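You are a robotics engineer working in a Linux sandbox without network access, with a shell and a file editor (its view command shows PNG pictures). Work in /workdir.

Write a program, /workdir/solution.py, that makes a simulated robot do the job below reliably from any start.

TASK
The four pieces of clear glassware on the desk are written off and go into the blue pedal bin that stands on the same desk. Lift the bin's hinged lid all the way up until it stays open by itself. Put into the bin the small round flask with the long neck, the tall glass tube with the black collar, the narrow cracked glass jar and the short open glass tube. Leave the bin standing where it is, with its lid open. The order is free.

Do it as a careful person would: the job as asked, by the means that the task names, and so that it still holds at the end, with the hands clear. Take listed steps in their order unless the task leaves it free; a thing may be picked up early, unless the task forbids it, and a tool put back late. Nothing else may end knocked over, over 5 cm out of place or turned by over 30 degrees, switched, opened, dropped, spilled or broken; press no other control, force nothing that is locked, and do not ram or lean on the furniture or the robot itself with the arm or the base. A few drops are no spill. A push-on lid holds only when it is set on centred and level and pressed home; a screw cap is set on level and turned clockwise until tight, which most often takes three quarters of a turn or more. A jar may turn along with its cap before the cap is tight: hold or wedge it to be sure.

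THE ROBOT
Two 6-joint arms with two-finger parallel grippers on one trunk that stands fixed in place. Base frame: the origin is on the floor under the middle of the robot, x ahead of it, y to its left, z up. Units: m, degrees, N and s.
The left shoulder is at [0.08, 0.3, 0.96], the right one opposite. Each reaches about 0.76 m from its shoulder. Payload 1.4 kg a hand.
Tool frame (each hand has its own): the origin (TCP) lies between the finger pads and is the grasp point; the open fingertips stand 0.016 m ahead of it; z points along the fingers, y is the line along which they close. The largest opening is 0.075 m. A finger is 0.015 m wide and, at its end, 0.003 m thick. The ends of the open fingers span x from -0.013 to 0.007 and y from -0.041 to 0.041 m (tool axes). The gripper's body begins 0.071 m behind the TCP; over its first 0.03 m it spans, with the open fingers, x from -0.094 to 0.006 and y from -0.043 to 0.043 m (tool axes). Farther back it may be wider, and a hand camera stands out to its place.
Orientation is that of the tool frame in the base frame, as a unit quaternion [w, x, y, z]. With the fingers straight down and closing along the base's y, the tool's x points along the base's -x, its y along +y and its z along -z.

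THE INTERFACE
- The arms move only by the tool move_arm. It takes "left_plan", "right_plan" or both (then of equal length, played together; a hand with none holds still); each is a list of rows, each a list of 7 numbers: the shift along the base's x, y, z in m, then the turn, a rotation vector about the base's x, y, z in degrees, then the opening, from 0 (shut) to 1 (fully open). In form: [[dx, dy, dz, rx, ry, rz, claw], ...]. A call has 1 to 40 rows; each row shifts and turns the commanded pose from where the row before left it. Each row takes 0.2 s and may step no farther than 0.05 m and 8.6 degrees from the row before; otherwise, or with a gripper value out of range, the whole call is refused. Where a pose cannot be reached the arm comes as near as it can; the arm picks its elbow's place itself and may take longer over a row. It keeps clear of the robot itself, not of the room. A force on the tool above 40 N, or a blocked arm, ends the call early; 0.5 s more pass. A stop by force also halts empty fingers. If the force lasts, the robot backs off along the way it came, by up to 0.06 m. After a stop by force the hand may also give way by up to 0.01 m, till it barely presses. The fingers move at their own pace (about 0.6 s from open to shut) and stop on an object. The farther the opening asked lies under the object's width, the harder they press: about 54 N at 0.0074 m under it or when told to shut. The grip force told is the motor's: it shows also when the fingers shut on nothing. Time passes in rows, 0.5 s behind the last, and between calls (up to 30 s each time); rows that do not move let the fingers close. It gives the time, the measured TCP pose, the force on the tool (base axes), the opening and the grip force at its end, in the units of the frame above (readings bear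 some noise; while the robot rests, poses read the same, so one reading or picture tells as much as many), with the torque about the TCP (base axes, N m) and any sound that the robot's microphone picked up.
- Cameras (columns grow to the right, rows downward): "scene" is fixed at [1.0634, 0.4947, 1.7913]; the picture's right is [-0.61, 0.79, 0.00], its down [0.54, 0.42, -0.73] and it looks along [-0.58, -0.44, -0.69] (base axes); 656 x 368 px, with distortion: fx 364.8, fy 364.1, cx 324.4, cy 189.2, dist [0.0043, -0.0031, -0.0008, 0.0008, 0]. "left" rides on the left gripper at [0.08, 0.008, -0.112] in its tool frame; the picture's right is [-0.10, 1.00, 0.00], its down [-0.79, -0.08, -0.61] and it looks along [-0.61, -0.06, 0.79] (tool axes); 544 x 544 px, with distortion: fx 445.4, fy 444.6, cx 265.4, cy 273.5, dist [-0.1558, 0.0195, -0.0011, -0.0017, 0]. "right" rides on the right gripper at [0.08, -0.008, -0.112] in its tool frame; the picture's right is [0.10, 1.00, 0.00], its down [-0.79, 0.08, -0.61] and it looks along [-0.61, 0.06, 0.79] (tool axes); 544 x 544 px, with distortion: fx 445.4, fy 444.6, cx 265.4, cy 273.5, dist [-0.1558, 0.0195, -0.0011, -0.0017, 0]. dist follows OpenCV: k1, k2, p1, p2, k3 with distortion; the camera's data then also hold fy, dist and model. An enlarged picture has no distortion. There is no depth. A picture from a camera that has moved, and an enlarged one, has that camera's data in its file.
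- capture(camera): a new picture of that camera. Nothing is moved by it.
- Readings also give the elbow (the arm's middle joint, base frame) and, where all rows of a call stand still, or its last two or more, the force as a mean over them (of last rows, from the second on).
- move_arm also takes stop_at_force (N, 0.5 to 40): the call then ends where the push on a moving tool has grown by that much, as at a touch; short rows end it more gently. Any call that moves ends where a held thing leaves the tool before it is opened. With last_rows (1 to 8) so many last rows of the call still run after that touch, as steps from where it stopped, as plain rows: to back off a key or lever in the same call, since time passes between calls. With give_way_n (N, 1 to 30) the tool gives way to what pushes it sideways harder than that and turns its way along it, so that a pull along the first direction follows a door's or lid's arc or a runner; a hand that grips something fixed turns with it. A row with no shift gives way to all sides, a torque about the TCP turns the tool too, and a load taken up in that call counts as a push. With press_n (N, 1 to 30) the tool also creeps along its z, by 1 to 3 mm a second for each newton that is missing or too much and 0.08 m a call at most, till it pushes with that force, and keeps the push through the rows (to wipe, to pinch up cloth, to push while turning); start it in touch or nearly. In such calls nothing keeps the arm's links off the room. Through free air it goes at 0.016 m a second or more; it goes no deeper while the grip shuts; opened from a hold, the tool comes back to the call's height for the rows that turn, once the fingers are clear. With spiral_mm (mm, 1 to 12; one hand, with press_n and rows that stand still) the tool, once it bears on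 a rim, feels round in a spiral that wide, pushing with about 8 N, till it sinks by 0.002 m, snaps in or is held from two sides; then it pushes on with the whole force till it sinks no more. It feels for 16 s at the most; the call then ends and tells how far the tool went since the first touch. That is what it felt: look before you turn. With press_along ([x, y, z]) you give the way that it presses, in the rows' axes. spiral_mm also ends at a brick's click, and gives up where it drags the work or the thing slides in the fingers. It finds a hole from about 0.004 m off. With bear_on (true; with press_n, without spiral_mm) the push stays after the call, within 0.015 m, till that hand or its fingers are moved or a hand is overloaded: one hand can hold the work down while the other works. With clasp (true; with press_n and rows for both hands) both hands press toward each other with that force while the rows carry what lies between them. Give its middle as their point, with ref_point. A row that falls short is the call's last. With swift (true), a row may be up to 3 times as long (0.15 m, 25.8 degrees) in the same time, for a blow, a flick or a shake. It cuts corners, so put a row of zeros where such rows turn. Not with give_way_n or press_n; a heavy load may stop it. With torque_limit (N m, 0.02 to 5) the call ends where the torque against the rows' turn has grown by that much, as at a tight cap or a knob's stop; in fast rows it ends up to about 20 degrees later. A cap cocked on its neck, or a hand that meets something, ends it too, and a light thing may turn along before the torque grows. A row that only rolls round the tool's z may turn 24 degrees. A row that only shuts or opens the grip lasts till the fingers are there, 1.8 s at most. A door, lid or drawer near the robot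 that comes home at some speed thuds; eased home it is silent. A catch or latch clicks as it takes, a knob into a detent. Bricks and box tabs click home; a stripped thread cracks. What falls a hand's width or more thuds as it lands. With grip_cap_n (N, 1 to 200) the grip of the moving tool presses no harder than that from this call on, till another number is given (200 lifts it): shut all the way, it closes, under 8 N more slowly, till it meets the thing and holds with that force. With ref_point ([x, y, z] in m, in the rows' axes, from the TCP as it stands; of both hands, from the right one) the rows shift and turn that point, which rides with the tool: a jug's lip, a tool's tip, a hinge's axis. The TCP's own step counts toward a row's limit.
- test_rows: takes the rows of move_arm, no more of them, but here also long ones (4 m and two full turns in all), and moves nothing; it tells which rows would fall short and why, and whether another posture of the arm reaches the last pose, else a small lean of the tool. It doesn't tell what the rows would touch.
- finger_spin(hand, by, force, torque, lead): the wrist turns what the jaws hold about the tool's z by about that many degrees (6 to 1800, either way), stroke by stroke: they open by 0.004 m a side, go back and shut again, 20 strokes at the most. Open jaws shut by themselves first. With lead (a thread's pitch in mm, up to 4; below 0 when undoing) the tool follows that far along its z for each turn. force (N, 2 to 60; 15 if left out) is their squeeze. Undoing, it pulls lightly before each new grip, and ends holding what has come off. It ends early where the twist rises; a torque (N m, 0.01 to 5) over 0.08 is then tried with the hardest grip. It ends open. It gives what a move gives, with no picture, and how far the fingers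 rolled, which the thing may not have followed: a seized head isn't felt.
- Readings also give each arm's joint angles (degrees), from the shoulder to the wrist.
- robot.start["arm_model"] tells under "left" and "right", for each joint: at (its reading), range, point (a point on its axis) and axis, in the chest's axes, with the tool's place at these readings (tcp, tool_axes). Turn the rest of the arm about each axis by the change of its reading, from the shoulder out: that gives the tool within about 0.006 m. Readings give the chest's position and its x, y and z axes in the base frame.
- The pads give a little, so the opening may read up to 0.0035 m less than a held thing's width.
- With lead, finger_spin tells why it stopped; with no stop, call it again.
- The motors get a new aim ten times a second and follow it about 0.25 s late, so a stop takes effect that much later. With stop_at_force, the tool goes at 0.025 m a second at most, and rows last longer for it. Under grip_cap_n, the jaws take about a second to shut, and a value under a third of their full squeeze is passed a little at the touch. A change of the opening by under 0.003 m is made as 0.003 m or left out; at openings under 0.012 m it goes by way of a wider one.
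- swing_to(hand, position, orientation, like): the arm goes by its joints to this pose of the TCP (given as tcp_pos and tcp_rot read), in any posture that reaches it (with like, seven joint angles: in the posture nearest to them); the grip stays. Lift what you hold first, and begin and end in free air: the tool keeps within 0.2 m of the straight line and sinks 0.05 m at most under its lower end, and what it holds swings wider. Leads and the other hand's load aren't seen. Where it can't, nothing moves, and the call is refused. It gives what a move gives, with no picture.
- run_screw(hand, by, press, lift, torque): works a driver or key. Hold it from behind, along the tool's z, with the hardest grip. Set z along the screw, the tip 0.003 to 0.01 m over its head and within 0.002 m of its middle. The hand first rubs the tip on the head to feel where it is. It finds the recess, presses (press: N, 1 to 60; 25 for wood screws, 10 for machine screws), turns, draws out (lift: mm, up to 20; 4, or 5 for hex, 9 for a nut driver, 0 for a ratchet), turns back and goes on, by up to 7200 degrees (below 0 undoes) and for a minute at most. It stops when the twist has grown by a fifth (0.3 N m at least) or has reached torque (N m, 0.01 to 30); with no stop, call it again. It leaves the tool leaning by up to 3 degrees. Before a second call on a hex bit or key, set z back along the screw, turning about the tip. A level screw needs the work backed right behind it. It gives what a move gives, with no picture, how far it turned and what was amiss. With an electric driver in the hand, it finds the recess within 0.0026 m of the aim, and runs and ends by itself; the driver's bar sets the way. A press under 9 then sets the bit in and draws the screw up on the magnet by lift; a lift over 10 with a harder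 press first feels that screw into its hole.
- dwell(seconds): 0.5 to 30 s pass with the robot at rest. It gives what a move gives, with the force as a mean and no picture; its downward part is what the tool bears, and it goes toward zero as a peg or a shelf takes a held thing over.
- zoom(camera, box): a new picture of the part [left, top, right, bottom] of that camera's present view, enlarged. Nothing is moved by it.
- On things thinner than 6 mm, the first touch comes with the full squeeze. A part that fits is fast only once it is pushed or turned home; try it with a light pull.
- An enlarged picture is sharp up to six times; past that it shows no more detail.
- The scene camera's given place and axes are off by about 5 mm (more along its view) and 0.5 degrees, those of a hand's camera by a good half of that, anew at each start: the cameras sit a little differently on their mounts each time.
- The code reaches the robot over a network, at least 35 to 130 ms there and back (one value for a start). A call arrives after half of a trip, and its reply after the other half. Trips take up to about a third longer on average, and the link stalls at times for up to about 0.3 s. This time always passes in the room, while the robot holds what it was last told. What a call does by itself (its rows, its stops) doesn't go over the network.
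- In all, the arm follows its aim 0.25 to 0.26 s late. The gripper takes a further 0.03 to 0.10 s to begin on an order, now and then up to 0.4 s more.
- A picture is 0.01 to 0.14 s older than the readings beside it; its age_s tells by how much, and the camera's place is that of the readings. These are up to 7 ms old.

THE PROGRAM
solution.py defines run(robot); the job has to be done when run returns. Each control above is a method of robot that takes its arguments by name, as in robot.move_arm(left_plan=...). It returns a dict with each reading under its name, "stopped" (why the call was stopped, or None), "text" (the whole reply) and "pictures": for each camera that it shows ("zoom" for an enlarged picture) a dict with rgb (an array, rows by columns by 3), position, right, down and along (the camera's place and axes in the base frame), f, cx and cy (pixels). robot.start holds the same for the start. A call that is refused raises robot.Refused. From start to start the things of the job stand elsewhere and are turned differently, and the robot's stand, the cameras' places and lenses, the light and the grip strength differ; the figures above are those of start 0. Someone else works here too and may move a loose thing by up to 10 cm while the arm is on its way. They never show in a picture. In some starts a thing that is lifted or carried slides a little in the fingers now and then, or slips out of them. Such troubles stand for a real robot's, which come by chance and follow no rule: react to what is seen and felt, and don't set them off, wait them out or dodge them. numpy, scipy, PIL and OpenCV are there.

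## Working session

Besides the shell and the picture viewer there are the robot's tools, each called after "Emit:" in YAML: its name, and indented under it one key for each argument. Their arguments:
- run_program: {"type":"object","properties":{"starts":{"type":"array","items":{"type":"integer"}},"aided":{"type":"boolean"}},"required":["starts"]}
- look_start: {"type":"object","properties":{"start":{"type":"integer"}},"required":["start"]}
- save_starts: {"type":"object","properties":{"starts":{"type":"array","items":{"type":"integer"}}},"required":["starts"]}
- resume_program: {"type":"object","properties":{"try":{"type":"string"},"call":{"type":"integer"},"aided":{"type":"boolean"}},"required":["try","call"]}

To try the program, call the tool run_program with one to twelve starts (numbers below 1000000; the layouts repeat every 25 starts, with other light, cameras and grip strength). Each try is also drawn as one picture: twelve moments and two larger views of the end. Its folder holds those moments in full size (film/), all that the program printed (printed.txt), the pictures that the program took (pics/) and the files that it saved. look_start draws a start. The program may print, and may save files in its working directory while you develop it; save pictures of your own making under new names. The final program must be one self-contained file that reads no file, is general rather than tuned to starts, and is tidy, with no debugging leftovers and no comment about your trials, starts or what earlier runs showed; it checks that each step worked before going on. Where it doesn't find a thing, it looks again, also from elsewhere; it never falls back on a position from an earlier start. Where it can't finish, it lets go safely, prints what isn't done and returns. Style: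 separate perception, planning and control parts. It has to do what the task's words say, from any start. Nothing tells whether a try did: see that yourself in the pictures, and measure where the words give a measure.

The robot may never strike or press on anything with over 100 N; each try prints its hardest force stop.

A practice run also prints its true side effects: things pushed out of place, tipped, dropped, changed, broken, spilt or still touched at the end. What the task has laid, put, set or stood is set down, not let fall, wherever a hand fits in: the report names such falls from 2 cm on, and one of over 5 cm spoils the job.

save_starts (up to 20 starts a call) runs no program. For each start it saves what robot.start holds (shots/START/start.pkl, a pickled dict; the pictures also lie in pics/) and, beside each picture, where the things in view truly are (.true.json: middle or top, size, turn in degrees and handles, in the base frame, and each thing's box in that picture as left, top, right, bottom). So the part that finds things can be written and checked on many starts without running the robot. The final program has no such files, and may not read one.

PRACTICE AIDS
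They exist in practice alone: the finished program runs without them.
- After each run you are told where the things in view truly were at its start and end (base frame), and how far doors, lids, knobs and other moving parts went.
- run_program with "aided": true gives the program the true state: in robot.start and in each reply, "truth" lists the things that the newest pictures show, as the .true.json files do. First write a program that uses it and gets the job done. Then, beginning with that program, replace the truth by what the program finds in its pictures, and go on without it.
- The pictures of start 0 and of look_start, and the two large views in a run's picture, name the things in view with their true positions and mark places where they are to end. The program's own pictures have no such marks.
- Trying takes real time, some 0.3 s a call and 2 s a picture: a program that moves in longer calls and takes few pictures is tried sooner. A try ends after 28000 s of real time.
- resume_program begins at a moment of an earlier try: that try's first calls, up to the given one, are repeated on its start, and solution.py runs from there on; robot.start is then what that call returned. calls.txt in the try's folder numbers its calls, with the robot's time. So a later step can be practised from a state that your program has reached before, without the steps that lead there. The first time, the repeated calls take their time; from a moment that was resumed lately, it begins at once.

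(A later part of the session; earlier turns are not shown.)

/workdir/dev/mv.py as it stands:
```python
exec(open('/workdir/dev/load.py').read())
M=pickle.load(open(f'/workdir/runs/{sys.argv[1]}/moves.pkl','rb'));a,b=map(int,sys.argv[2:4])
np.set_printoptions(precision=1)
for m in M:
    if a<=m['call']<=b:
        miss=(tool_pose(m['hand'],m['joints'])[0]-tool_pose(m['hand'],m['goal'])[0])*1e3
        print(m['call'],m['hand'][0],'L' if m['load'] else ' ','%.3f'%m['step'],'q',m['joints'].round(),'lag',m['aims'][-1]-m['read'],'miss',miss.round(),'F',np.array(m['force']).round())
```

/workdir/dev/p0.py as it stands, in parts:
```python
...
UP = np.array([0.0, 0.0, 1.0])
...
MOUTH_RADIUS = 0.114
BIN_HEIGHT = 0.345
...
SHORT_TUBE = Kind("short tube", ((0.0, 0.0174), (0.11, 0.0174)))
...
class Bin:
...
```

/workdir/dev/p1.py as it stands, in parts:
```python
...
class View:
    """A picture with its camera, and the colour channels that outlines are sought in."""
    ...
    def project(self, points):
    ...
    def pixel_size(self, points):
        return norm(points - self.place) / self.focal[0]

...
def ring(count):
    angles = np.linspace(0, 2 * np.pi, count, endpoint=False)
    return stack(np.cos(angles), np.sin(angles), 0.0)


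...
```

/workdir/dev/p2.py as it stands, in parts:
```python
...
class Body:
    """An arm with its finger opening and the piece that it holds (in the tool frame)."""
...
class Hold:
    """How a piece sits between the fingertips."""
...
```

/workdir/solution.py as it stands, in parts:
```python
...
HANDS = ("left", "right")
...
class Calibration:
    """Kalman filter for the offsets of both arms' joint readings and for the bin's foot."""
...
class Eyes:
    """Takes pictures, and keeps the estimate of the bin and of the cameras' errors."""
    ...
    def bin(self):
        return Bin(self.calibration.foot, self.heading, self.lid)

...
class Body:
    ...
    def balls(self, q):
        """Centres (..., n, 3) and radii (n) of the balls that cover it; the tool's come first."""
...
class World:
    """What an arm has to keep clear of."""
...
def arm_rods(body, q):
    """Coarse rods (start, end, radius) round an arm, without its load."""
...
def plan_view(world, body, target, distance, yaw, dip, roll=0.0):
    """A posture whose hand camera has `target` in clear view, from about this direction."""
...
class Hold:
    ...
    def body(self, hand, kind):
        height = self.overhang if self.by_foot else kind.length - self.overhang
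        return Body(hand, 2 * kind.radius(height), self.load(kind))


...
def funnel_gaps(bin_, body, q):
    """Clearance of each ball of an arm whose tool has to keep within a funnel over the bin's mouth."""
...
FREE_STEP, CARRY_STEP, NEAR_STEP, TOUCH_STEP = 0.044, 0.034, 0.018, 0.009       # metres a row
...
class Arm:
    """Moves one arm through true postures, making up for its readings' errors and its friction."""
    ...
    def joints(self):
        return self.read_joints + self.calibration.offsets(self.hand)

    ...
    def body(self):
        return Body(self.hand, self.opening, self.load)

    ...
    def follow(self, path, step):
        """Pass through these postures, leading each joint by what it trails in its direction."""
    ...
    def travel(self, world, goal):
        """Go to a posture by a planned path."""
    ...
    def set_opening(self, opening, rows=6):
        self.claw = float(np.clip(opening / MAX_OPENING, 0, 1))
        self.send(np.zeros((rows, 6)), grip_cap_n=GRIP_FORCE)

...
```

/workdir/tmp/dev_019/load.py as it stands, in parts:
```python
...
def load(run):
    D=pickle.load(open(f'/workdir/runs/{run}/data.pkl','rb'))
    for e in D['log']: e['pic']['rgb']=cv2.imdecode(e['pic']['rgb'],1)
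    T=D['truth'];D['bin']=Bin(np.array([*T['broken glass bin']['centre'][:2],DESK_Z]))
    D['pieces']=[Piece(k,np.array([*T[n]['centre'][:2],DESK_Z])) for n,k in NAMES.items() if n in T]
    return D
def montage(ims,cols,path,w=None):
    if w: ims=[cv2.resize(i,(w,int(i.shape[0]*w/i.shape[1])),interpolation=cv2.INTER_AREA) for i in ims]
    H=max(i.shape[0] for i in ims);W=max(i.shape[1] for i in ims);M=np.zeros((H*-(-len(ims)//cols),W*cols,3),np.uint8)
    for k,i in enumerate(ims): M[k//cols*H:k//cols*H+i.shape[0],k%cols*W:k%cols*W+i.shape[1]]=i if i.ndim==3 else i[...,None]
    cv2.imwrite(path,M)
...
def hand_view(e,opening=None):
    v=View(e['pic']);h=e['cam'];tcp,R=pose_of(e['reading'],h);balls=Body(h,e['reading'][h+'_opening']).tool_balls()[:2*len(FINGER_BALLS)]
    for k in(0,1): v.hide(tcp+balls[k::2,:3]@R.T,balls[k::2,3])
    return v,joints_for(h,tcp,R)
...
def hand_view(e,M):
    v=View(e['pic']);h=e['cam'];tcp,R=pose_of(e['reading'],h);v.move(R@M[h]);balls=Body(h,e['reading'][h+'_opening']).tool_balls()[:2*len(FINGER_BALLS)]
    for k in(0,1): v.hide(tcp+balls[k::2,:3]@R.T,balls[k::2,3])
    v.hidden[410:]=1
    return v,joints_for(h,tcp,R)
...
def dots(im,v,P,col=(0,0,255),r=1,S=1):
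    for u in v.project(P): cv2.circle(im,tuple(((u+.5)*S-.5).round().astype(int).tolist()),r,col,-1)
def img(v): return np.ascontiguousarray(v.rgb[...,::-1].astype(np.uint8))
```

View /workdir/m.png

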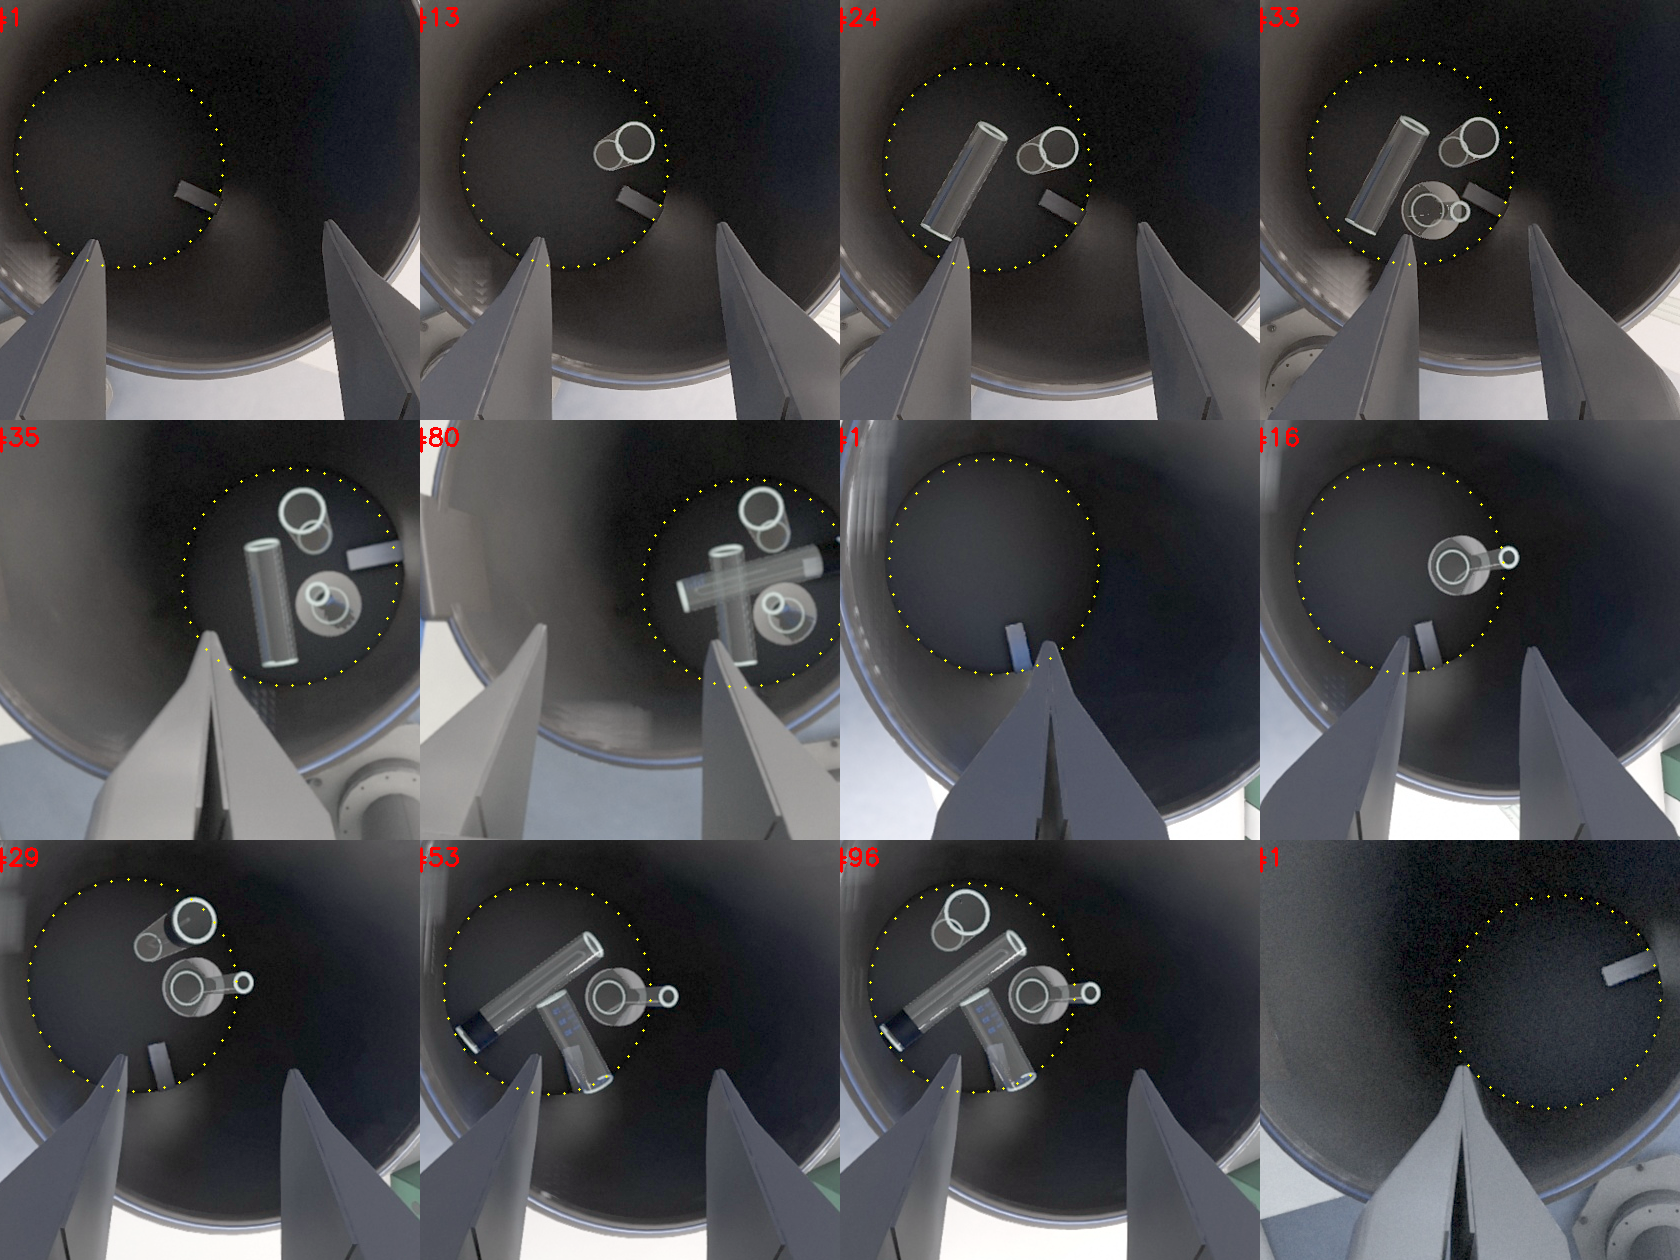

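```bash
cd /workdir && ls runs/020_start54 runs/020_start54/film; sed -n 60,75p runs/020_start54/calls.txt | cut -c1-260; OPENBLAS_NUM_THREADS=1 python3 dev/mv.py 020_start54 57 74
```

```text
runs/020_start54:
calls.txt
film
film.png
log.pkl
moves.pkl
pics
printed.txt
solution.py

runs/020_start54/film:
00_0s.png
01_29s.png
02_67s.png
03_82s.png
04_107s.png
05_147s.png
06_190s.png
07_244s.png
08_297s.png
09_359s.png
10_443s.png
11_517s.png
60 148.5 s move_arm
61 150.3 s move_arm
62 152.3 s move_arm
63 154.7 s move_arm
64 157.2 s move_arm
65 158.4 s move_arm
66 159.6 s move_arm
67 160.8 s move_arm
68 162.4 s move_arm
69 163.6 s move_arm
70 165.2 s move_arm
71 173.8 s move_arm
72 182.4 s move_arm
73 184.2 s move_arm
74 189.8 s move_arm
75 189.9 s capture
57 l L 0.018 q [-29.  53.  21.  64.  20.  67.] lag [ 0.2  0.3 -0.7 -0.4  0.3 -0.3] miss [ 1.  0. -6.] F [ 2. -2.  1.]
58 l L 0.009 q [-28.  55.  23.  61.  21.  61.] lag [ 0.1  1.  -2.6  0.6  0.1 -0.4] miss [ 1.  1. -6.] F [ 2. -2.  0.]
59 l L 0.009 q [-27.  57.  23.  59.  22.  55.] lag [ 0.   0.9 -3.   1.   0.1 -0.1] miss [  1.   1. -10.] F [-1. -0. -1.]
60 l L 0.009 q [-27.  60.  19.  59.  24.  50.] lag [ 0.2 -0.2  1.1 -1.1  0.2 -0.5] miss [ 1. -0. -1.] F [-4.  1.  0.]
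61 l L 0.009 q [-26.  60.  24.  56.  24.  51.] lag [ 0.3  1.6 -3.6  1.4  0.2  0.4] miss [-1. -0. -8.] F [-10.   5.  -3.]
62 l L 0.009 q [-26.  65.  20.  59.  24.  56.] lag [ 0.1 -0.8  1.6 -1.5  0.2  0.4] miss [-4. -0. -9.] F [-6.  3. -1.]
63 l L 0.009 q [-26.  65.  24.  60.  24.  66.] lag [-0.1 -0.3  0.3 -0.7 -0.1  0.4] miss [-4.  1. -9.] F [-5.  3. -1.]
64 l L 0.009 q [-26.  65.  29.  63.  22.  79.] lag [-0.3 -0.2  0.5 -0.4 -0.4  0.7] miss [-1.  1.  1.] F [12. -5.  2.]
65 l L 0.009 q [-26.  64.  31.  61.  22.  80.] lag [-0.3 -0.   1.1 -0.8 -0.2  0.3] miss [ 2. -0.  6.] F [12. -5.  4.]
66 l L 0.009 q [-26.  62.  34.  58.  22.  80.] lag [-0.3  1.1  0.1 -0.1  0.2 -0.1] miss [ 2. -1. 11.] F [-1.  0.  2.]
67 l L 0.009 q [-26.  63.  33.  60.  22.  80.] lag [-0.3 -0.1  1.5 -1.2  0.  -0.1] miss [-1. -0. -0.] F [ 5. -2.  2.]
73 l   0.018 q [-32.  36.  25.  79.   7. 113.] lag [-0.2 -0.2 -1.4  0.8 -0.1  0.4] miss [  2.  -1. -10.] F [-1.  0. -2.]
74 l   0.044 q [  1. -28. 118.  55.   0.   0.] lag [-0.3 -0.6  0.5 -0.3 -0.6 -0.4] miss [ 2.  2. -1.] F [ 2. -0.  2.]
```

```bash
cd /workdir && ls runs/016_start3/pics | head -50; ls runs/016_start3/pics | wc -l
```

```text
043_scene.json
043_scene.png
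044_scene.json
044_scene.png
049_left.json
049_left.png
052_left.json
052_left.png
055_left.json
055_left.png
058_left.json
058_left.png
061_left.json
061_left.png
065_left.json
065_left.png
066_scene.json
066_scene.png
068_scene.json
068_scene.png
070_scene.json
070_scene.png
072_scene.json
072_scene.png
074_scene.json
074_scene.png
076_scene.json
076_scene.png
078_scene.json
078_scene.png
080_scene.json
080_scene.png
082_scene.json
082_scene.png
084_scene.json
084_scene.png
086_scene.json
086_scene.png
088_scene.json
088_scene.png
090_scene.json
090_scene.png
093_scene.json
093_scene.png
095_scene.json
095_scene.png
097_scene.json
097_scene.png
099_scene.json
099_scene.png
184
```

```bash
cd /workdir && ls runs/016_start3/pics | sed 's/.*_//' | sort | uniq -c; ls runs/016_start3; grep -n "capture\|zoom" runs/016_start3/solution.py | tail; ls tmp dev; tail -50 runs/016_start3/solution.py | cut -c1-200
```

```text
     12 left.json
     12 left.png
     80 scene.json
     80 scene.png
calls.txt
film
film.png
log.pkl
pics
printed.txt
solution.py
551:        return View(self.robot.capture(camera=camera)["pictures"][camera])
604:        view = View(self.robot.zoom(camera="scene", box=box)["pictures"]["zoom"])
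1287:    return {t['name']:t for t in robot.capture(camera='scene')['truth']}
dev:
base.py
cal.py
cal2.py
cal3.py
cal4.py
cal5.py
collect.py
deep.py
deep2.py
e1.py
e2.py
e3.py
ed.py
fing.py
fits.py
load.py
mv.py
ov.py
p0.py
p1.py
p1b.py
p2.py
p3.py
p4.py
show.py
strips.py
t.py
tg.py
tp.py
truth_eyes.py
x.py
x2.py

tmp:
C.pkl
F.pkl
G.pkl
a.png
a.txt
b.png
b.txt
dev_019
left.png
m.png
m0.png
m1.png
m2.png
p2_old.py
p3_old.py
right.png
sol_020.py
w0.png
w1.png
w2.png

    def travel(self, world, goal):
        """Go to a posture by a planned path."""
        self.follow(plan_path(world, self.body, self.joints, goal)[1:], FREE_STEP)
        if norm(self.pose[0] - tool_pose(self.hand, goal)[0]) > 0.035:
            raise Failed(f"the {self.hand} arm did not arrive")

    def slide(self, tcp, axes=None, step=NEAR_STEP, exact=True):
        """Go straight to a pose."""
        axes = self.pose[1] if axes is None else axes
        self.follow(joints_for(self.hand, tcp[None], axes[None]), step, exact)

    def set_opening(self, opening):
        self.claw = float(np.clip(opening / MAX_OPENING, 0, 1))
        self.send(np.zeros((6, 6)), grip_cap_n=GRIP_FORCE)

import pickle,atexit
np.set_printoptions(precision=3,suppress=True,linewidth=170)
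NAMES={'volumetric flask':FLASK,'viscometer tube':TALL_TUBE,'cracked jar':JAR,'corrosion tube':SHORT_TUBE}
LOG=[];atexit.register(lambda:pickle.dump(LOG,open('log.pkl','wb')))
def truth(robot):
    return {t['name']:t for t in robot.capture(camera='scene')['truth']}
def keep(tag,v,**kw): LOG.append(dict(tag=tag,view={**v.__dict__,'channels':{},'rgb':v.rgb.astype(np.uint8)},**kw))
def run(robot):
    S=pickle.load(open('/workdir/shots/3/start.pkl','rb'));rs=robot.start;robot.start=S;eyes=Eyes(robot);robot.start=rs
    arms={h:Arm(robot,h,eyes.calibration) for h in HANDS};eyes.watch_bin();print(eyes.bin,eyes.mounts)
    T=truth(robot);pieces={k:Piece(k,np.array([*T[n]['centre'][:2],DESK_Z])) for n,k in NAMES.items()};print(T['broken glass bin']['centre'])
    def world(h): o=arms[other_hand(h)];return World(eyes.bin,tuple(pieces.values()),arm_rods(o.body,o.joints))
    arms['right'].travel(world('right'),PARKED)
    h='left';arm=arms[h];arm.set_opening(.075)
    for dy,dip,roll,z in((0,10,0,.3),(25,35,70,.33),(-20,45,-70,.33),(0,70,0,.345),(0,80,90,.345)):
        t=eyes.bin.foot+z*UP
        try: arm.travel(world(h),plan_view(world(h),arm.body,t,.36 if dip<60 else .25,bearing(h,t)+dy,dip,roll))
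        except Failed as e: print(e);continue
        v=eyes.sight_bin(arm) if dip<60 else eyes.hand_view(arm);print(v is not None,eyes.calibration.dbg[:3],eyes.calibration.offsets(h),eyes.bin.foot);keep('bin',v or eyes.hand_view(arm),foot=eyes.b
    def probe(path,tag,body,stride=2):
        b0=np.array(truth(robot)['broken glass bin']['centre'])
        for i in range(0,len(path)-1,stride):
            arm.follow(path[i+1:i+1+stride],TOUCH_STEP,True);g=funnel_gaps(eyes.bin,body,arm.joints);goal=path[min(i+stride,len(path)-1)]
            if g.min()<0.02 or i>len(path)-8:
                b=np.array(truth(robot)['broken glass bin']['centre']);k=np.argsort(g)[:3]
                print(tag,i,'err',((arm.pose[0]-tool_pose(h,goal)[0])*1000).round(),'lead',((arm.command[0]-read_pose(arm.reading,h)[0])*1000).round(),'z %.3f'%arm.pose[0][2],'gap',k,(g[k]*1000).round
                if norm(b-b0)>0.004 or norm(arm.command[0]-read_pose(arm.reading,h)[0])>0.03: break
        keep(tag,eyes.hand_view(arm),foot=eyes.bin.foot);arm.follow(path[:i+1][::-1],NEAR_STEP);eyes.watch_bin()
    global WANTED_GAP,DEPTH_WEIGHT
    arm.set_opening(.035)
    for sl,roll,wg in((0,110,0.0),(60,50,0.0),(0,110,-0.008),(60,50,-0.008)):
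        WANTED_GAP=wg;body=Hold(sl).body(h,SHORT_TUBE);body=replace(body,load=body.load.moved(body.load.axis*0.02));d=plan_descent(eyes.bin,body,roll);print('plan',sl,roll,d.shortfall,d.gap,d.path[-1]
        arm.travel(world(h),d.path[0]);keep('entry',eyes.hand_view(arm),foot=eyes.bin.foot);probe(d.path,f'{sl}',Body(h,.035))
    arm.travel(world(h),PARKED)
```

```bash
cd /workdir && cat > dev/t.py <<'E'
exec(open('/workdir/dev/load.py').read())
M=pickle.load(open('/workdir/runs/020_start54/moves.pkl','rb'));L=pickle.load(open('/workdir/runs/020_start54/log.pkl','rb'))
st=[e for e in L if e['tag']=='state'][0];pk=[e for e in L if e['tag']=='peek'][0]
m=[x for x in M if 56<=x['call']<=67];off=m[-1]['joints']-m[-1]['read']
trail=[x['joints'] for x in m][::-1]
mean=st['mean'].copy();mean[:6]=off;mean[12:]=pk['foot']
src=''.join(open(f'/workdir/dev/{p}.py').read() for p in 'p0 p1 p1b p2 p3 p4'.split())
src+=f'''
import pickle
np.set_printoptions(precision=1,suppress=True,linewidth=170)
def run(robot):
    e=Eyes.__new__(Eyes);e.robot=robot;e.mounts={ {h:v.tolist() for h,v in st['mounts'].items()} };e.calibration=Calibration();e.calibration.mean=np.array({mean.tolist()});e.heading={st['heading']};e.lid=94.
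    arms={{h:Arm(robot,h,e.calibration) for h in HANDS}};l,r=arms['left'],arms['right'];LOG=[]
    w=World(e.bin,(),arm_rods(l.body,l.joints));t=e.bin.foot+[0,0,.34]
    r.travel(w,plan_view(w,r.body,t,.3,60,35))
    trail=np.array({np.array(trail).tolist()});trail=np.vstack([np.linspace(a,b,4)[1:] for a,b in zip(trail[:-1],trail[1:])])
    def snap(i):
        v=e.hand_view(r);u=e.hand_view(l);T={{t['name']:t for t in robot.capture(camera='scene')['truth']}}
        LOG.append(dict(tag='g',view={{**v.__dict__,'channels':{{}}}},own={{**u.__dict__,'channels':{{}}}},q=l.joints,opening=l.opening,foot=e.bin.foot));return np.array(T['broken glass bin']['centre'])*1e3
    print(snap(0),e.bin.foot*1e3,l.opening)
    try:
      for i,q in enumerate(trail[:24]):
        l.follow(q[None],TOUCH_STEP);g=funnel_gaps(e.bin,l.body,l.joints);k=np.argsort(g)[:3];c=l.body.balls(l.joints)[0][43]
        print(i,l.joints.round(),'miss',l.miss*1e3,'F',np.array(l.reading['left_force']),k,g[k]*1e3,'camz %.0f'%(c[2]*1e3),snap(i) if i%2 else '')
    finally: pickle.dump(LOG,open('log.pkl','wb'))
'''
open('/workdir/solution.py','w').write(src)
E
OPENBLAS_NUM_THREADS=1 python3 dev/t.py
```

```text
(no output)
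```

Emit:
resume_program:
  try: "020_start54"
  call: 69
  aided: true

```text
start 54: the program crashed; ended at 180 s after 25 calls; force stops 0; side effects: glass bin is still touched; corrosion tube was let fall 2 cm into its place; picture: runs/022_start54/film.png
truly, at the start (base frame, m): broken glass bin lid middle [0.59, 0.049, 1.093], turned to -0.0 degrees (shut 0.0, open 94.0); cracked jar middle [0.514, 0.344, 0.792], turned -144.0 degrees; broken glass bin middle [0.59, 0.05, 0.902], turned 0.0 degrees; volumetric flask middle [0.518, -0.141, 0.81], turned -5.0 degrees; corrosion tube middle [0.63, 0.284, 0.785], turned 66.0 degrees; viscometer tube middle [0.529, -0.306, 0.815], turned 105.0 degrees
truly, at the end (base frame, m): broken glass bin lid middle [0.59, 0.199, 1.204], turned to 94.0 degrees (shut 0.0, open 94.0); cracked jar middle [0.514, 0.344, 0.792], turned -144.0 degrees; broken glass bin middle [0.591, 0.051, 0.902], turned 1.0 degrees; volumetric flask middle [0.518, -0.141, 0.81], turned -5.0 degrees; corrosion tube middle [0.624, 0.018, 0.809], turned -35.0 degrees; viscometer tube middle [0.529, -0.306, 0.815], turned 105.0 degrees; broken glass bin pedal middle [0.593, -0.099, 0.769], turned to -0.0 degrees (shut 0.0, open 6.0)
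truly, parts that move: broken glass bin lid turns from 0 (shut) to 94 (open) degrees: -0 at the start, -0 to 94 on the way, 94 at the end; broken glass bin pedal turns from 0 (shut) to 6 (open) degrees: -0 at the start, -0 to -0 on the way, -0 at the end
[591.  51. 902.] [588.5  48.6 729.4] 0.0542
0 [-26.  62.  34.  59.  22.  79.] miss [ 1.1 -0.4  3. ] F [ 8.5 -2.6  5.1] [23 43 30] [-3.1  3.   6.3] camz 957 
1 [-26.  62.  35.  58.  22.  79.] miss [ 1.3 -0.8  1.9] F [-9.1  5.2  0.7] [23 43 54] [-3.1  3.1  6.3] camz 956 [591.  51. 902.]
2 [-26.  62.  34.  59.  22.  79.] miss [ 0.3 -0.5  0.6] F [-8.6  4.   1.1] [23 43 54] [-3.3  3.   5.7] camz 955 
3 [-26.  62.  33.  59.  22.  79.] miss [ 0.7 -0.8  1.4] F [-0.5  1.3  2.9] [23 43 54] [-3.2  3.1  6.1] camz 956 [591.  51. 902.]
4 [-26.  62.  33.  59.  22.  79.] miss [ 0.9 -0.7  1.4] F [-6.4  3.6  1.6] [23 43 54] [-3.1  2.9  6.1] camz 956 
5 [-27.  64.  31.  60.  22.  80.] miss [ 0.2 -1.6  0.1] F [-0.6  1.4  1.4] [23 43 54] [-3.1  4.1  5. ] camz 955 [591.  51. 902.]
6 [-26.  63.  32.  60.  22.  80.] miss [ 1.5 -0.9 -0.4] F [-2.6  1.6  1.8] [23 43 54] [-2.3  3.1  4.7] camz 955 
7 [-26.  64.  30.  62.  22.  80.] miss [ 1.8 -0.3 -0.3] F [ 3.5 -1.5  2.8] [23 43 54] [-2.3  2.5  5.2] camz 955 [591.  51. 902.]
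Traceback (most recent call last):
  File "solution.py", line 1966, in run
    l.follow(q[None],TOUCH_STEP);g=funnel_gaps(e.bin,l.body,l.joints);k=np.argsort(g)[:3];c=l.body.balls(l.joints)[0][43]
    ~~~~~~~~^^^^^^^^^^^^^^^^^^^^
  File "solution.py", line 1573, in follow
    self.run_through(path - self.calibration.offsets(self.hand) + leads[1:] + self.sag, step)
    ~~~~~~~~~~~~~~~~^^^^^^^^^^^^^^^^^^^^^^^^^^^^^^^^^^^^^^^^^^^^^^^^^^^^^^^^^^^^^^^^^^^^^^^^^
  File "solution.py", line 1563, in run_through
    self.send(np.hstack([np.diff(places, axis=0),
    ~~~~~~~~~^^^^^^^^^^^^^^^^^^^^^^^^^^^^^^^^^^^^
  File "solution.py", line 1547, in send
    raise Failed(f"the {self.hand} arm stopped: {stopped}")
<run_path>.Failed: the left arm stopped: stopped in row 3 (left hand): the arm was blocked (forearm on something outside); the commanded pose is now the measured one
```

```bash
cd /workdir && ls runs/022_start54 && cat > dev/t.py <<'E'
exec(open('/workdir/dev/load.py').read())
np.set_printoptions(precision=1)
M=pickle.load(open('/workdir/runs/020_start54/moves.pkl','rb'))
L=pickle.load(open('/workdir/runs/022_start54/log.pkl','rb'))
b=Bin(L[0]['foot'],0,94.)
for m in M:
    if 55<=m['call']<=67:
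        for nm,q in (('is',m['joints']),('goal',m['goal'])):
            g=funnel_gaps(b,Body('left',.0542,Hold(30).load(SHORT_TUBE)),q)*1e3
            print(m['call'],nm,q.round(),'fing %.0f palm %.0f cam %.0f wrist'%(g[:24].min(),g[24:43].min(),g[43]),g[53:57].round(),'fore',g[57:65].round())
def V(d):
    v=View.__new__(View);v.__dict__=d;return v
ims=[]
for e in (L[0],L[-1]):
    v=V(e['view']);im=np.clip((img(v)/255.)**0.7*255,0,255).astype(np.uint8);im=cv2.resize(im,None,fx=1.8,fy=1.8,interpolation=cv2.INTER_CUBIC)
    c,r=Body('left',e['opening']).balls(e['q'])
    for k in range(24,len(r)):
        u=(v.project(c[k][None])[0]+.5)*1.8-.5;cv2.circle(im,tuple(u.round().astype(int).tolist()),int(r[k]/v.pixel_size(c[k])*1.8),(0,0,255) if k>=44 else (0,255,0),1)
    dots(im,v,b.foot+BIN_HEIGHT*UP+MOUTH_RADIUS*ring(60),(0,255,255),2,1.8)
    ims.append(im[:760])
montage(ims,2,'/workdir/m.png')
E
OPENBLAS_NUM_THREADS=1 python3 dev/t.py
```

```text
calls.txt
film
film.png
log.pkl
pics
printed.txt
solution.py
56 is [-32.  36.  23.  80.   7. 113.] fing 53 palm 41 cam 20 wrist [120. 116. 106.  96.] fore [209. 176. 153. 139. 129. 123. 120. 120.]
56 goal [-32.  37.  20.  81.   7. 114.] fing 59 palm 41 cam 20 wrist [122. 117. 108.  98.] fore [207. 175. 153. 139. 130. 124. 121. 122.]
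57 is [-29.  53.  21.  64.  20.  67.] fing 7 palm 26 cam 14 wrist [ 59.  72.  78. 100.] fore [141.  99.  71.  55.  47.  45.  46.  52.]
57 goal [-29.  53.  21.  64.  20.  67.] fing 12 palm 30 cam 16 wrist [ 59.  72.  78. 100.] fore [142. 101.  73.  57.  48.  46.  47.  53.]
58 is [-28.  55.  23.  61.  21.  61.] fing 2 palm 24 cam 10 wrist [55. 68. 74. 95.] fore [134.  92.  62.  46.  38.  37.  39.  46.]
58 goal [-28.  55.  21.  62.  21.  61.] fing 5 palm 27 cam 11 wrist [55. 69. 75. 96.] fore [135.  93.  64.  47.  40.  38.  40.  47.]
59 is [-27.  57.  23.  59.  22.  55.] fing 5 palm 21 cam 10 wrist [52. 65. 71. 91.] fore [127.  83.  53.  37.  30.  30.  34.  43.]
59 goal [-27.  57.  20.  60.  22.  56.] fing 7 palm 25 cam 10 wrist [52. 65. 71. 91.] fore [128.  85.  55.  39.  31.  31.  34.  43.]
60 is [-27.  60.  19.  59.  24.  50.] fing 9 palm 26 cam 9 wrist [48. 61. 67. 86.] fore [122.  77.  47.  30.  24.  25.  29.  39.]
60 goal [-27.  59.  20.  59.  24.  50.] fing 10 palm 27 cam 8 wrist [47. 60. 66. 85.] fore [122.  78.  47.  30.  24.  25.  29.  38.]
61 is [-26.  60.  24.  56.  24.  51.] fing 1 palm 15 cam 8 wrist [46. 59. 56. 82.] fore [116.  71.  41.  25.  20.  22.  28.  37.]
61 goal [-26.  61.  20.  58.  24.  51.] fing 2 palm 18 cam 8 wrist [45. 58. 61. 82.] fore [116.  71.  41.  24.  19.  21.  27.  37.]
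62 is [-26.  65.  20.  59.  24.  56.] fing 1 palm 15 cam 9 wrist [49. 48. 44. 82.] fore [111.  68.  39.  25.  22.  25.  31.  41.]
62 goal [-26.  63.  21.  58.  24.  56.] fing 4 palm 17 cam 8 wrist [47. 52. 47. 82.] fore [112.  68.  38.  24.  20.  23.  29.  38.]
63 is [-26.  65.  24.  60.  24.  66.] fing 1 palm 12 cam 6 wrist [33. 33. 33. 67.] fore [108.  67.  41.  29.  21.  17.  18.  24.]
63 goal [-26.  65.  24.  59.  24.  66.] fing 2 palm 14 cam 7 wrist [37. 37. 35. 71.] fore [109.  67.  40.  27.  24.  23.  23.  29.]
64 is [-26.  65.  29.  63.  22.  79.] fing -4 palm 6 cam 2 wrist [22. 24. 26. 63.] fore [107.  68.  43.  28.  12.   6.   6.  12.]
64 goal [-26.  65.  30.  62.  22.  80.] fing -3 palm 6 cam 3 wrist [21. 23. 26. 62.] fore [107.  68.  43.  27.  11.   5.   5.  11.]
65 is [-26.  64.  31.  61.  22.  80.] fing -3 palm 7 cam 3 wrist [20. 23. 26. 63.] fore [107.  68.  43.  29.  12.   6.   5.  11.]
65 goal [-26.  64.  32.  60.  22.  80.] fing -3 palm 6 cam 3 wrist [17. 21. 26. 62.] fore [106.  68.  44.  26.   8.   2.   1.   7.]
66 is [-26.  62.  34.  58.  22.  80.] fing -3 palm 6 cam 3 wrist [18. 21. 24. 64.] fore [107.  68.  43.  31.  14.   7.   5.  10.]
66 goal [-26.  64.  34.  59.  22.  80.] fing -3 palm 6 cam 3 wrist [13. 19. 26. 62.] fore [106.  68.  44.  24.   6.  -2.  -3.   3.]
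67 is [-26.  63.  33.  60.  22.  80.] fing -3 palm 6 cam 3 wrist [19. 21. 25. 63.] fore [107.  68.  43.  30.  13.   6.   5.  10.]
67 goal [-26.  62.  34.  58.  22.  80.] fing -3 palm 6 cam 3 wrist [18. 21. 24. 64.] fore [107.  68.  43.  31.  14.   7.   5.  10.]
```

View /workdir/m.png

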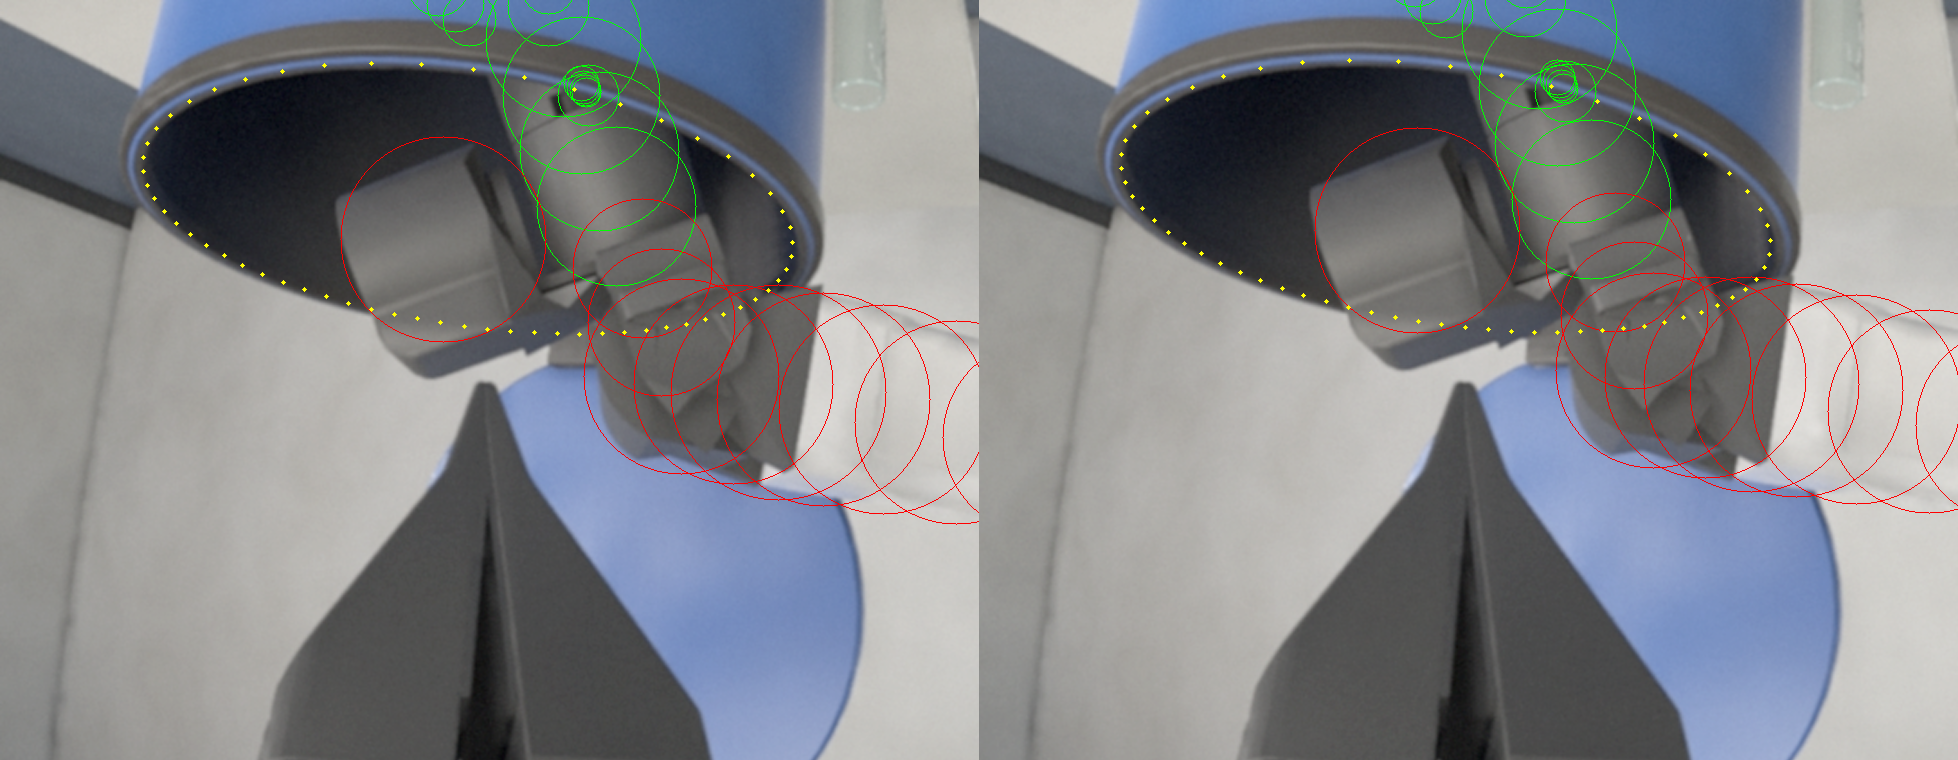

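```bash
cd /workdir && python3 - <<'E'
s=open('runs/022_start54/solution.py').read()
s=s.replace("for i,q in enumerate(trail[:24]):\n        l.follow(q[None],TOUCH_STEP);","for i,q in list(enumerate(trail))[9:31]:\n        try: l.follow(q[None],TOUCH_STEP)\n        except Failed as x: print(x)\n        ")
open('solution.py','w').write(s)
E
tail -12 solution.py | cut -c1-200
```

```text
    trail=np.array([[-26.457436673199993, 62.9524471318392, 32.692751958323605, 59.57415989852335, 22.407404436818794, 79.51172931814408], [-26.457436673199993, 62.252447131839205, 34.0927519583236, 5
    def snap(i):
        v=e.hand_view(r);u=e.hand_view(l);T={t['name']:t for t in robot.capture(camera='scene')['truth']}
        LOG.append(dict(tag='g',view={**v.__dict__,'channels':{}},own={**u.__dict__,'channels':{}},q=l.joints,opening=l.opening,foot=e.bin.foot));return np.array(T['broken glass bin']['centre'])*1e3
    print(snap(0),e.bin.foot*1e3,l.opening)
    try:
      for i,q in list(enumerate(trail))[9:31]:
        try: l.follow(q[None],TOUCH_STEP)
        except Failed as x: print(x)
        g=funnel_gaps(e.bin,l.body,l.joints);k=np.argsort(g)[:3];c=l.body.balls(l.joints)[0][43]
        print(i,l.joints.round(),'miss',l.miss*1e3,'F',np.array(l.reading['left_force']),k,g[k]*1e3,'camz %.0f'%(c[2]*1e3),snap(i) if i%2 else '')
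    finally: pickle.dump(LOG,open('log.pkl','wb'))
```

Emit:
resume_program:
  try: "020_start54"
  call: 69
  aided: true

```text
start 54: the program ran to its end; ended at 206 s after 59 calls; force stops 8, the hardest at 113 N; side effects: corrosion tube was let fall 2 cm into its place; picture: runs/023_start54/film.png
truly, at the start (base frame, m): broken glass bin lid middle [0.59, 0.049, 1.093], turned to -0.0 degrees (shut 0.0, open 94.0); cracked jar middle [0.514, 0.344, 0.792], turned -144.0 degrees; broken glass bin middle [0.59, 0.05, 0.902], turned 0.0 degrees; volumetric flask middle [0.518, -0.141, 0.81], turned -5.0 degrees; corrosion tube middle [0.63, 0.284, 0.785], turned 66.0 degrees; viscometer tube middle [0.529, -0.306, 0.815], turned 105.0 degrees
truly, at the end (base frame, m): broken glass bin lid middle [0.587, 0.196, 1.204], turned to 94.0 degrees (shut 0.0, open 94.0); cracked jar middle [0.514, 0.344, 0.792], turned -144.0 degrees; broken glass bin middle [0.593, 0.048, 0.902], turned 3.0 degrees; volumetric flask middle [0.518, -0.141, 0.81], turned -5.0 degrees; broken glass bin pedal middle [0.6, -0.102, 0.769], turned to -0.0 degrees (shut 0.0, open 6.0)
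truly, parts that move: broken glass bin lid turns from 0 (shut) to 94 (open) degrees: -0 at the start, -0 to 94 on the way, 94 at the end; broken glass bin pedal turns from 0 (shut) to 6 (open) degrees: -0 at the start, -0 to -0 on the way, -0 at the end
 readings are from after the stop); the commanded pose is now the measured one
15 [-26.  65.  27.  62.  22.  78.] miss [0. 0. 0.] F [ 1.9 -0.4  1.2] [23 43 53] [-1.   2.7  6.1] camz 958 [593.  49. 902.]
the left arm stopped: stopped in row 3 (left hand): the force on the tool passed its limit at 94 N (the readings are from after the stop); the commanded pose is now the measured one
16 [-26.  65.  27.  62.  22.  78.] miss [0. 0. 0.] F [ 7.9 -1.4 13.8] [23 43 53] [-0.2  2.   5.8] camz 957 
the left arm stopped: stopped in row 6 (left hand): the arm was blocked (forearm on something outside); the commanded pose is now the measured one
17 [-26.  65.  28.  62.  21.  78.] miss [0. 0. 0.] F [ 1.9  0.3 -1.9] [23 43 54] [0.4 1.3 5.9] camz 957 [593.  49. 902.]
the left arm stopped: stopped in row 3 (left hand): the force on the tool passed its limit at 87 N (the readings are from after the stop); the commanded pose is now the measured one
18 [-26.  65.  28.  61.  21.  78.] miss [0. 0. 0.] F [-4.6  0.4 -1.6] [23 43 54] [0.4 1.3 5.6] camz 957 
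19 [-26.  56.  28.  53.  23.  50.] miss [2.3 2.3 3.9] F [-3.8  0.6 -1.3] [23 43 21] [ 3.8  7.  17.6] camz 1021 [593.  49. 902.]
20 [-26.  56.  27.  54.  24.  50.] miss [-0.1  1.3 -4.7] F [ 8.7 -2.   3.2] [23 43 21] [ 5.3  7.5 14.3] camz 1023 
21 [-27.  56.  25.  56.  23.  52.] miss [ 0.2  0.5 -1.1] F [ 9.  -1.5  3.2] [23 43 21] [ 7.7  8.5 11.5] camz 1030 [593.  48. 902.]
22 [-27.  56.  25.  57.  23.  53.] miss [-0.5  1.4  0.3] F [-10.    5.4  -2.9] [43 23 21] [7.7 7.7 9.5] camz 1035 
23 [-27.  55.  26.  57.  22.  55.] miss [2.  2.6 0.3] F [-7.1  4.4 -2.4] [23 43 21] [6.9 7.6 9.7] camz 1039 [593.  48. 902.]
24 [-27.  54.  28.  56.  22.  57.] miss [ 1.7  3.5 -2.8] F [-5.1  4.5 -0.5] [23 43 21] [6.3 6.8 7.1] camz 1045 
25 [-28.  54.  27.  57.  21.  59.] miss [ 4.2  2.8 -3.2] F [12.9 -3.   5.2] [21 23 43] [5.7 8.  8.4] camz 1052 [593.  48. 902.]
26 [-28.  54.  27.  58.  21.  61.] miss [ 5.9  3.4 -6.6] F [-8.   6.5 -3.1] [21 23 15] [4.6 7.4 7.6] camz 1058 
27 [-28.  53.  27.  58.  21.  63.] miss [ 6.6  1.6 -5.6] F [ 9.1 -2.   4.4] [21 15 23] [4.4 4.6 9. ] camz 1065 [593.  48. 902.]
28 [-29.  52.  27.  59.  20.  65.] miss [ 6.8  1.7 -6.6] F [ 7.6 -0.1  4.2] [15 21 23] [2.8 5.3 9.2] camz 1071 
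29 [-29.  52.  26.  61.  20.  67.] miss [ 4.8  0.2 -5.4] F [-4.9  6.3 -2.7] [15 21 23] [2.2 8.3 9.4] camz 1081 [593.  48. 902.]
30 [-31.  44.  27.  68.  16.  83.] miss [-10.2  -3.9   4.2] F [-9.9  4.9 -7.3] [43  7 23] [15.7 26.1 28.1] camz 1156
```

```bash
cd /workdir && sed 's/(the readings.*//; s/; the commanded.*//' runs/023_start54/printed.txt | head -22 | cut -c1-170; grep -h "STOP" runs/0[12]*/printed.txt | sed 's/stopped in row [0-9]* //' | cut -c1-100 | sort | uniq -c
```

```text
[591.  51. 902.] [588.5  48.6 729.4] 0.0542
the left arm stopped: stopped in row 5 (left hand): the force on the tool passed its limit at 113 N 
9 [-26.  65.  27.  62.  22.  78.] miss [0. 0. 0.] F [ 2.2 -1.   2.1] [23 43 53] [-0.9  2.7  5.4] camz 957 [593.  49. 902.]
the left arm stopped: stopped in row 2 (left hand): the arm was blocked (forearm on something outside)
10 [-27.  65.  27.  62.  22.  78.] miss [0. 0. 0.] F [ 3.7 -1.3 11.6] [23 43 53] [-2.   3.9  5.4] camz 956 
the left arm stopped: stopped in row 4 (left hand): the force on the tool passed its limit at 58 N 
11 [-26.  65.  27.  62.  22.  78.] miss [0. 0. 0.] F [ 1.5 -1.1  0.8] [23 43 53] [-1.   2.7  5.4] camz 957 [593.  49. 902.]
the left arm stopped: stopped in row 4 (left hand): the force on the tool passed its limit at 107 N 
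12 [-27.  65.  27.  62.  22.  78.] miss [0. 0. 0.] F [ 3.2 -2.3  3.9] [23 43 53] [-1.8  3.7  5.8] camz 957 
the left arm stopped: stopped in row 3 (left hand): the force on the tool passed its limit at 91 N 
13 [-26.  65.  27.  62.  22.  78.] miss [0. 0. 0.] F [ 3.7 -2.   2.2] [23 43 53] [-0.3  2.   6.1] camz 957 [593.  49. 902.]
the left arm stopped: stopped in row 2 (left hand): the force on the tool passed its limit at 92 N 
14 [-26.  65.  27.  62.  22.  78.] miss [0. 0. 0.] F [ 8.  -3.7  2.4] [23 43 53] [-0.3  2.   6.1] camz 957 
the left arm stopped: stopped in row 4 (left hand): the force on the tool passed its limit at 47 N 
15 [-26.  65.  27.  62.  22.  78.] miss [0. 0. 0.] F [ 1.9 -0.4  1.2] [23 43 53] [-1.   2.7  6.1] camz 958 [593.  49. 902.]
the left arm stopped: stopped in row 3 (left hand): the force on the tool passed its limit at 94 N 
16 [-26.  65.  27.  62.  22.  78.] miss [0. 0. 0.] F [ 7.9 -1.4 13.8] [23 43 53] [-0.2  2.   5.8] camz 957 
the left arm stopped: stopped in row 6 (left hand): the arm was blocked (forearm on something outside)
17 [-26.  65.  28.  62.  21.  78.] miss [0. 0. 0.] F [ 1.9  0.3 -1.9] [23 43 54] [0.4 1.3 5.9] camz 957 [593.  49. 902.]
the left arm stopped: stopped in row 3 (left hand): the force on the tool passed its limit at 87 N 
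18 [-26.  65.  28.  61.  21.  78.] miss [0. 0. 0.] F [-4.6  0.4 -1.6] [23 43 54] [0.4 1.3 5.6] camz 957 
19 [-26.  56.  28.  53.  23.  50.] miss [2.3 2.3 3.9] F [-3.8  0.6 -1.3] [23 43 21] [ 3.8  7.  17.6] camz 1021 [593.  49. 902.]
      1    STOP (left hand): the arm was blocked (hand on something outside); the comman call 187
      1    STOP (left hand): the arm was blocked; the commanded pose is now the measured call 211
      1    STOP (left hand): the force on the tool passed its limit at 100 N (the reading call 149
      1    STOP (left hand): the force on the tool passed its limit at 101 N (the reading call 70
      1    STOP (right hand): the arm was blocked; the commanded pose is now the measured call 70
```

```bash
cd /workdir && python3 - <<'E'
s=open('runs/023_start54/solution.py').read()
s=s.replace("    r.travel(w,plan_view(w,r.body,t,.3,60,35))\n","    l.set_opening(.036)\n").replace("[9:31]","[9:21]").replace("v=e.hand_view(r);u=e.hand_view(l);","").replace("LOG.append(dict(tag='g',view={**v.__dict__,'channels':{}},own={**u.__dict__,'channels':{}},q=l.joints,opening=l.opening,foot=e.bin.foot));","").replace("print(x)","print(str(x)[30:110])")
open('solution.py','w').write(s)
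E
```

```text
(no output)
```

Emit:
resume_program:
  try: "020_start54"
  call: 69
  aided: true

```text
start 54: the program ran to its end; ended at 184 s after 20 calls; force stops 0; side effects: glass bin is still touched; corrosion tube was let fall 2 cm into its place; picture: runs/024_start54/film.png
truly, at the start (base frame, m): broken glass bin lid middle [0.59, 0.049, 1.093], turned to -0.0 degrees (shut 0.0, open 94.0); cracked jar middle [0.514, 0.344, 0.792], turned -144.0 degrees; broken glass bin middle [0.59, 0.05, 0.902], turned 0.0 degrees; volumetric flask middle [0.518, -0.141, 0.81], turned -5.0 degrees; corrosion tube middle [0.63, 0.284, 0.785], turned 66.0 degrees; viscometer tube middle [0.529, -0.306, 0.815], turned 105.0 degrees
truly, at the end (base frame, m): broken glass bin lid middle [0.589, 0.199, 1.204], turned to 94.0 degrees (shut 0.0, open 94.0); cracked jar middle [0.514, 0.344, 0.792], turned -144.0 degrees; broken glass bin middle [0.591, 0.051, 0.902], turned 1.0 degrees; volumetric flask middle [0.518, -0.141, 0.81], turned -5.0 degrees; corrosion tube middle [0.624, 0.018, 0.809], turned -35.0 degrees; viscometer tube middle [0.529, -0.306, 0.815], turned 105.0 degrees; broken glass bin pedal middle [0.593, -0.099, 0.769], turned to -0.0 degrees (shut 0.0, open 6.0)
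truly, parts that move: broken glass bin lid turns from 0 (shut) to 94 (open) degrees: -0 at the start, -0 to 94 on the way, 94 at the end; broken glass bin pedal turns from 0 (shut) to 6 (open) degrees: -0 at the start, -0 to -0 on the way, -0 at the end
[591.  51. 902.] [588.5  48.6 729.4] 0.0357
9 [-26.  64.  29.  60.  23.  75.] miss [-0.9 -1.  -6. ] F [-6.4  3.2 -0.5] [23 43 54] [2.5 4.  5.5] camz 952 [591.  51. 902.]
10 [-26.  65.  27.  60.  24.  71.] miss [ -1.9  -2.5 -10.1] F [11.6 -3.9  1.1] [23 53 54] [2.7 6.1 6.2] camz 951 
11 [-26.  65.  26.  59.  24.  67.] miss [-1.9 -1.2 -6.1] F [-5.1  2.4  0.4] [23 43 30] [ 4.4  7.5 10.9] camz 957 [591.  51. 902.]
12 [-26.  64.  27.  58.  24.  63.] miss [ -3.2   0.5 -13.6] F [-11.6   4.4  -3.1] [23 43 30] [ 5.3  6.8 12.1] camz 957 
13 [-26.  64.  24.  58.  24.  60.] miss [-1.6 -1.1 -7.2] F [-4.6  1.  -0.2] [23 43 30] [ 5.1  8.9 12.5] camz 969 [591.  51. 902.]
14 [-26.  63.  27.  56.  25.  56.] miss [ -4.7   0.6 -25.3] F [-0.7 -0.4 -1.3] [23 43 30] [ 5.7  8.  13.6] camz 959 
15 [-26.  63.  26.  56.  25.  55.] miss [ -3.2  -0.4 -24.5] F [ 1.6 -0.4 -1.8] [23 43 30] [ 5.8  9.  13.8] camz 966 [591.  51. 902.]
16 [-26.  60.  26.  55.  24.  53.] miss [-2.2 -1.   0.5] F [-4.1  1.6 -1.7] [23 43 30] [ 5.6  8.5 13.2] camz 994 
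17 [-26.  59.  29.  53.  24.  51.] miss [ -1.7   0.5 -15.9] F [10.9 -4.4  2.2] [23 43 30] [ 7.1  7.3 14.9] camz 987 [591.  51. 902.]
18 [-26.  59.  28.  54.  24.  50.] miss [ -3.1  -1.5 -15.8] F [ 6.4 -1.6  1.1] [23 43 30] [ 3.   9.3 10.7] camz 996 
19 [-26.  58.  27.  55.  24.  51.] miss [ -2.   -0.4 -16.1] F [11.4 -5.5  2.1] [23 43 30] [ 2.1  9.1 10.9] camz 1005 [591.  51. 902.]
20 [-27.  57.  28.  55.  24.  50.] miss [ -3.   -0.4 -20.4] F [-8.4  5.  -4. ] [23 43 30] [-0.2  8.9 11.4] camz 1011
```

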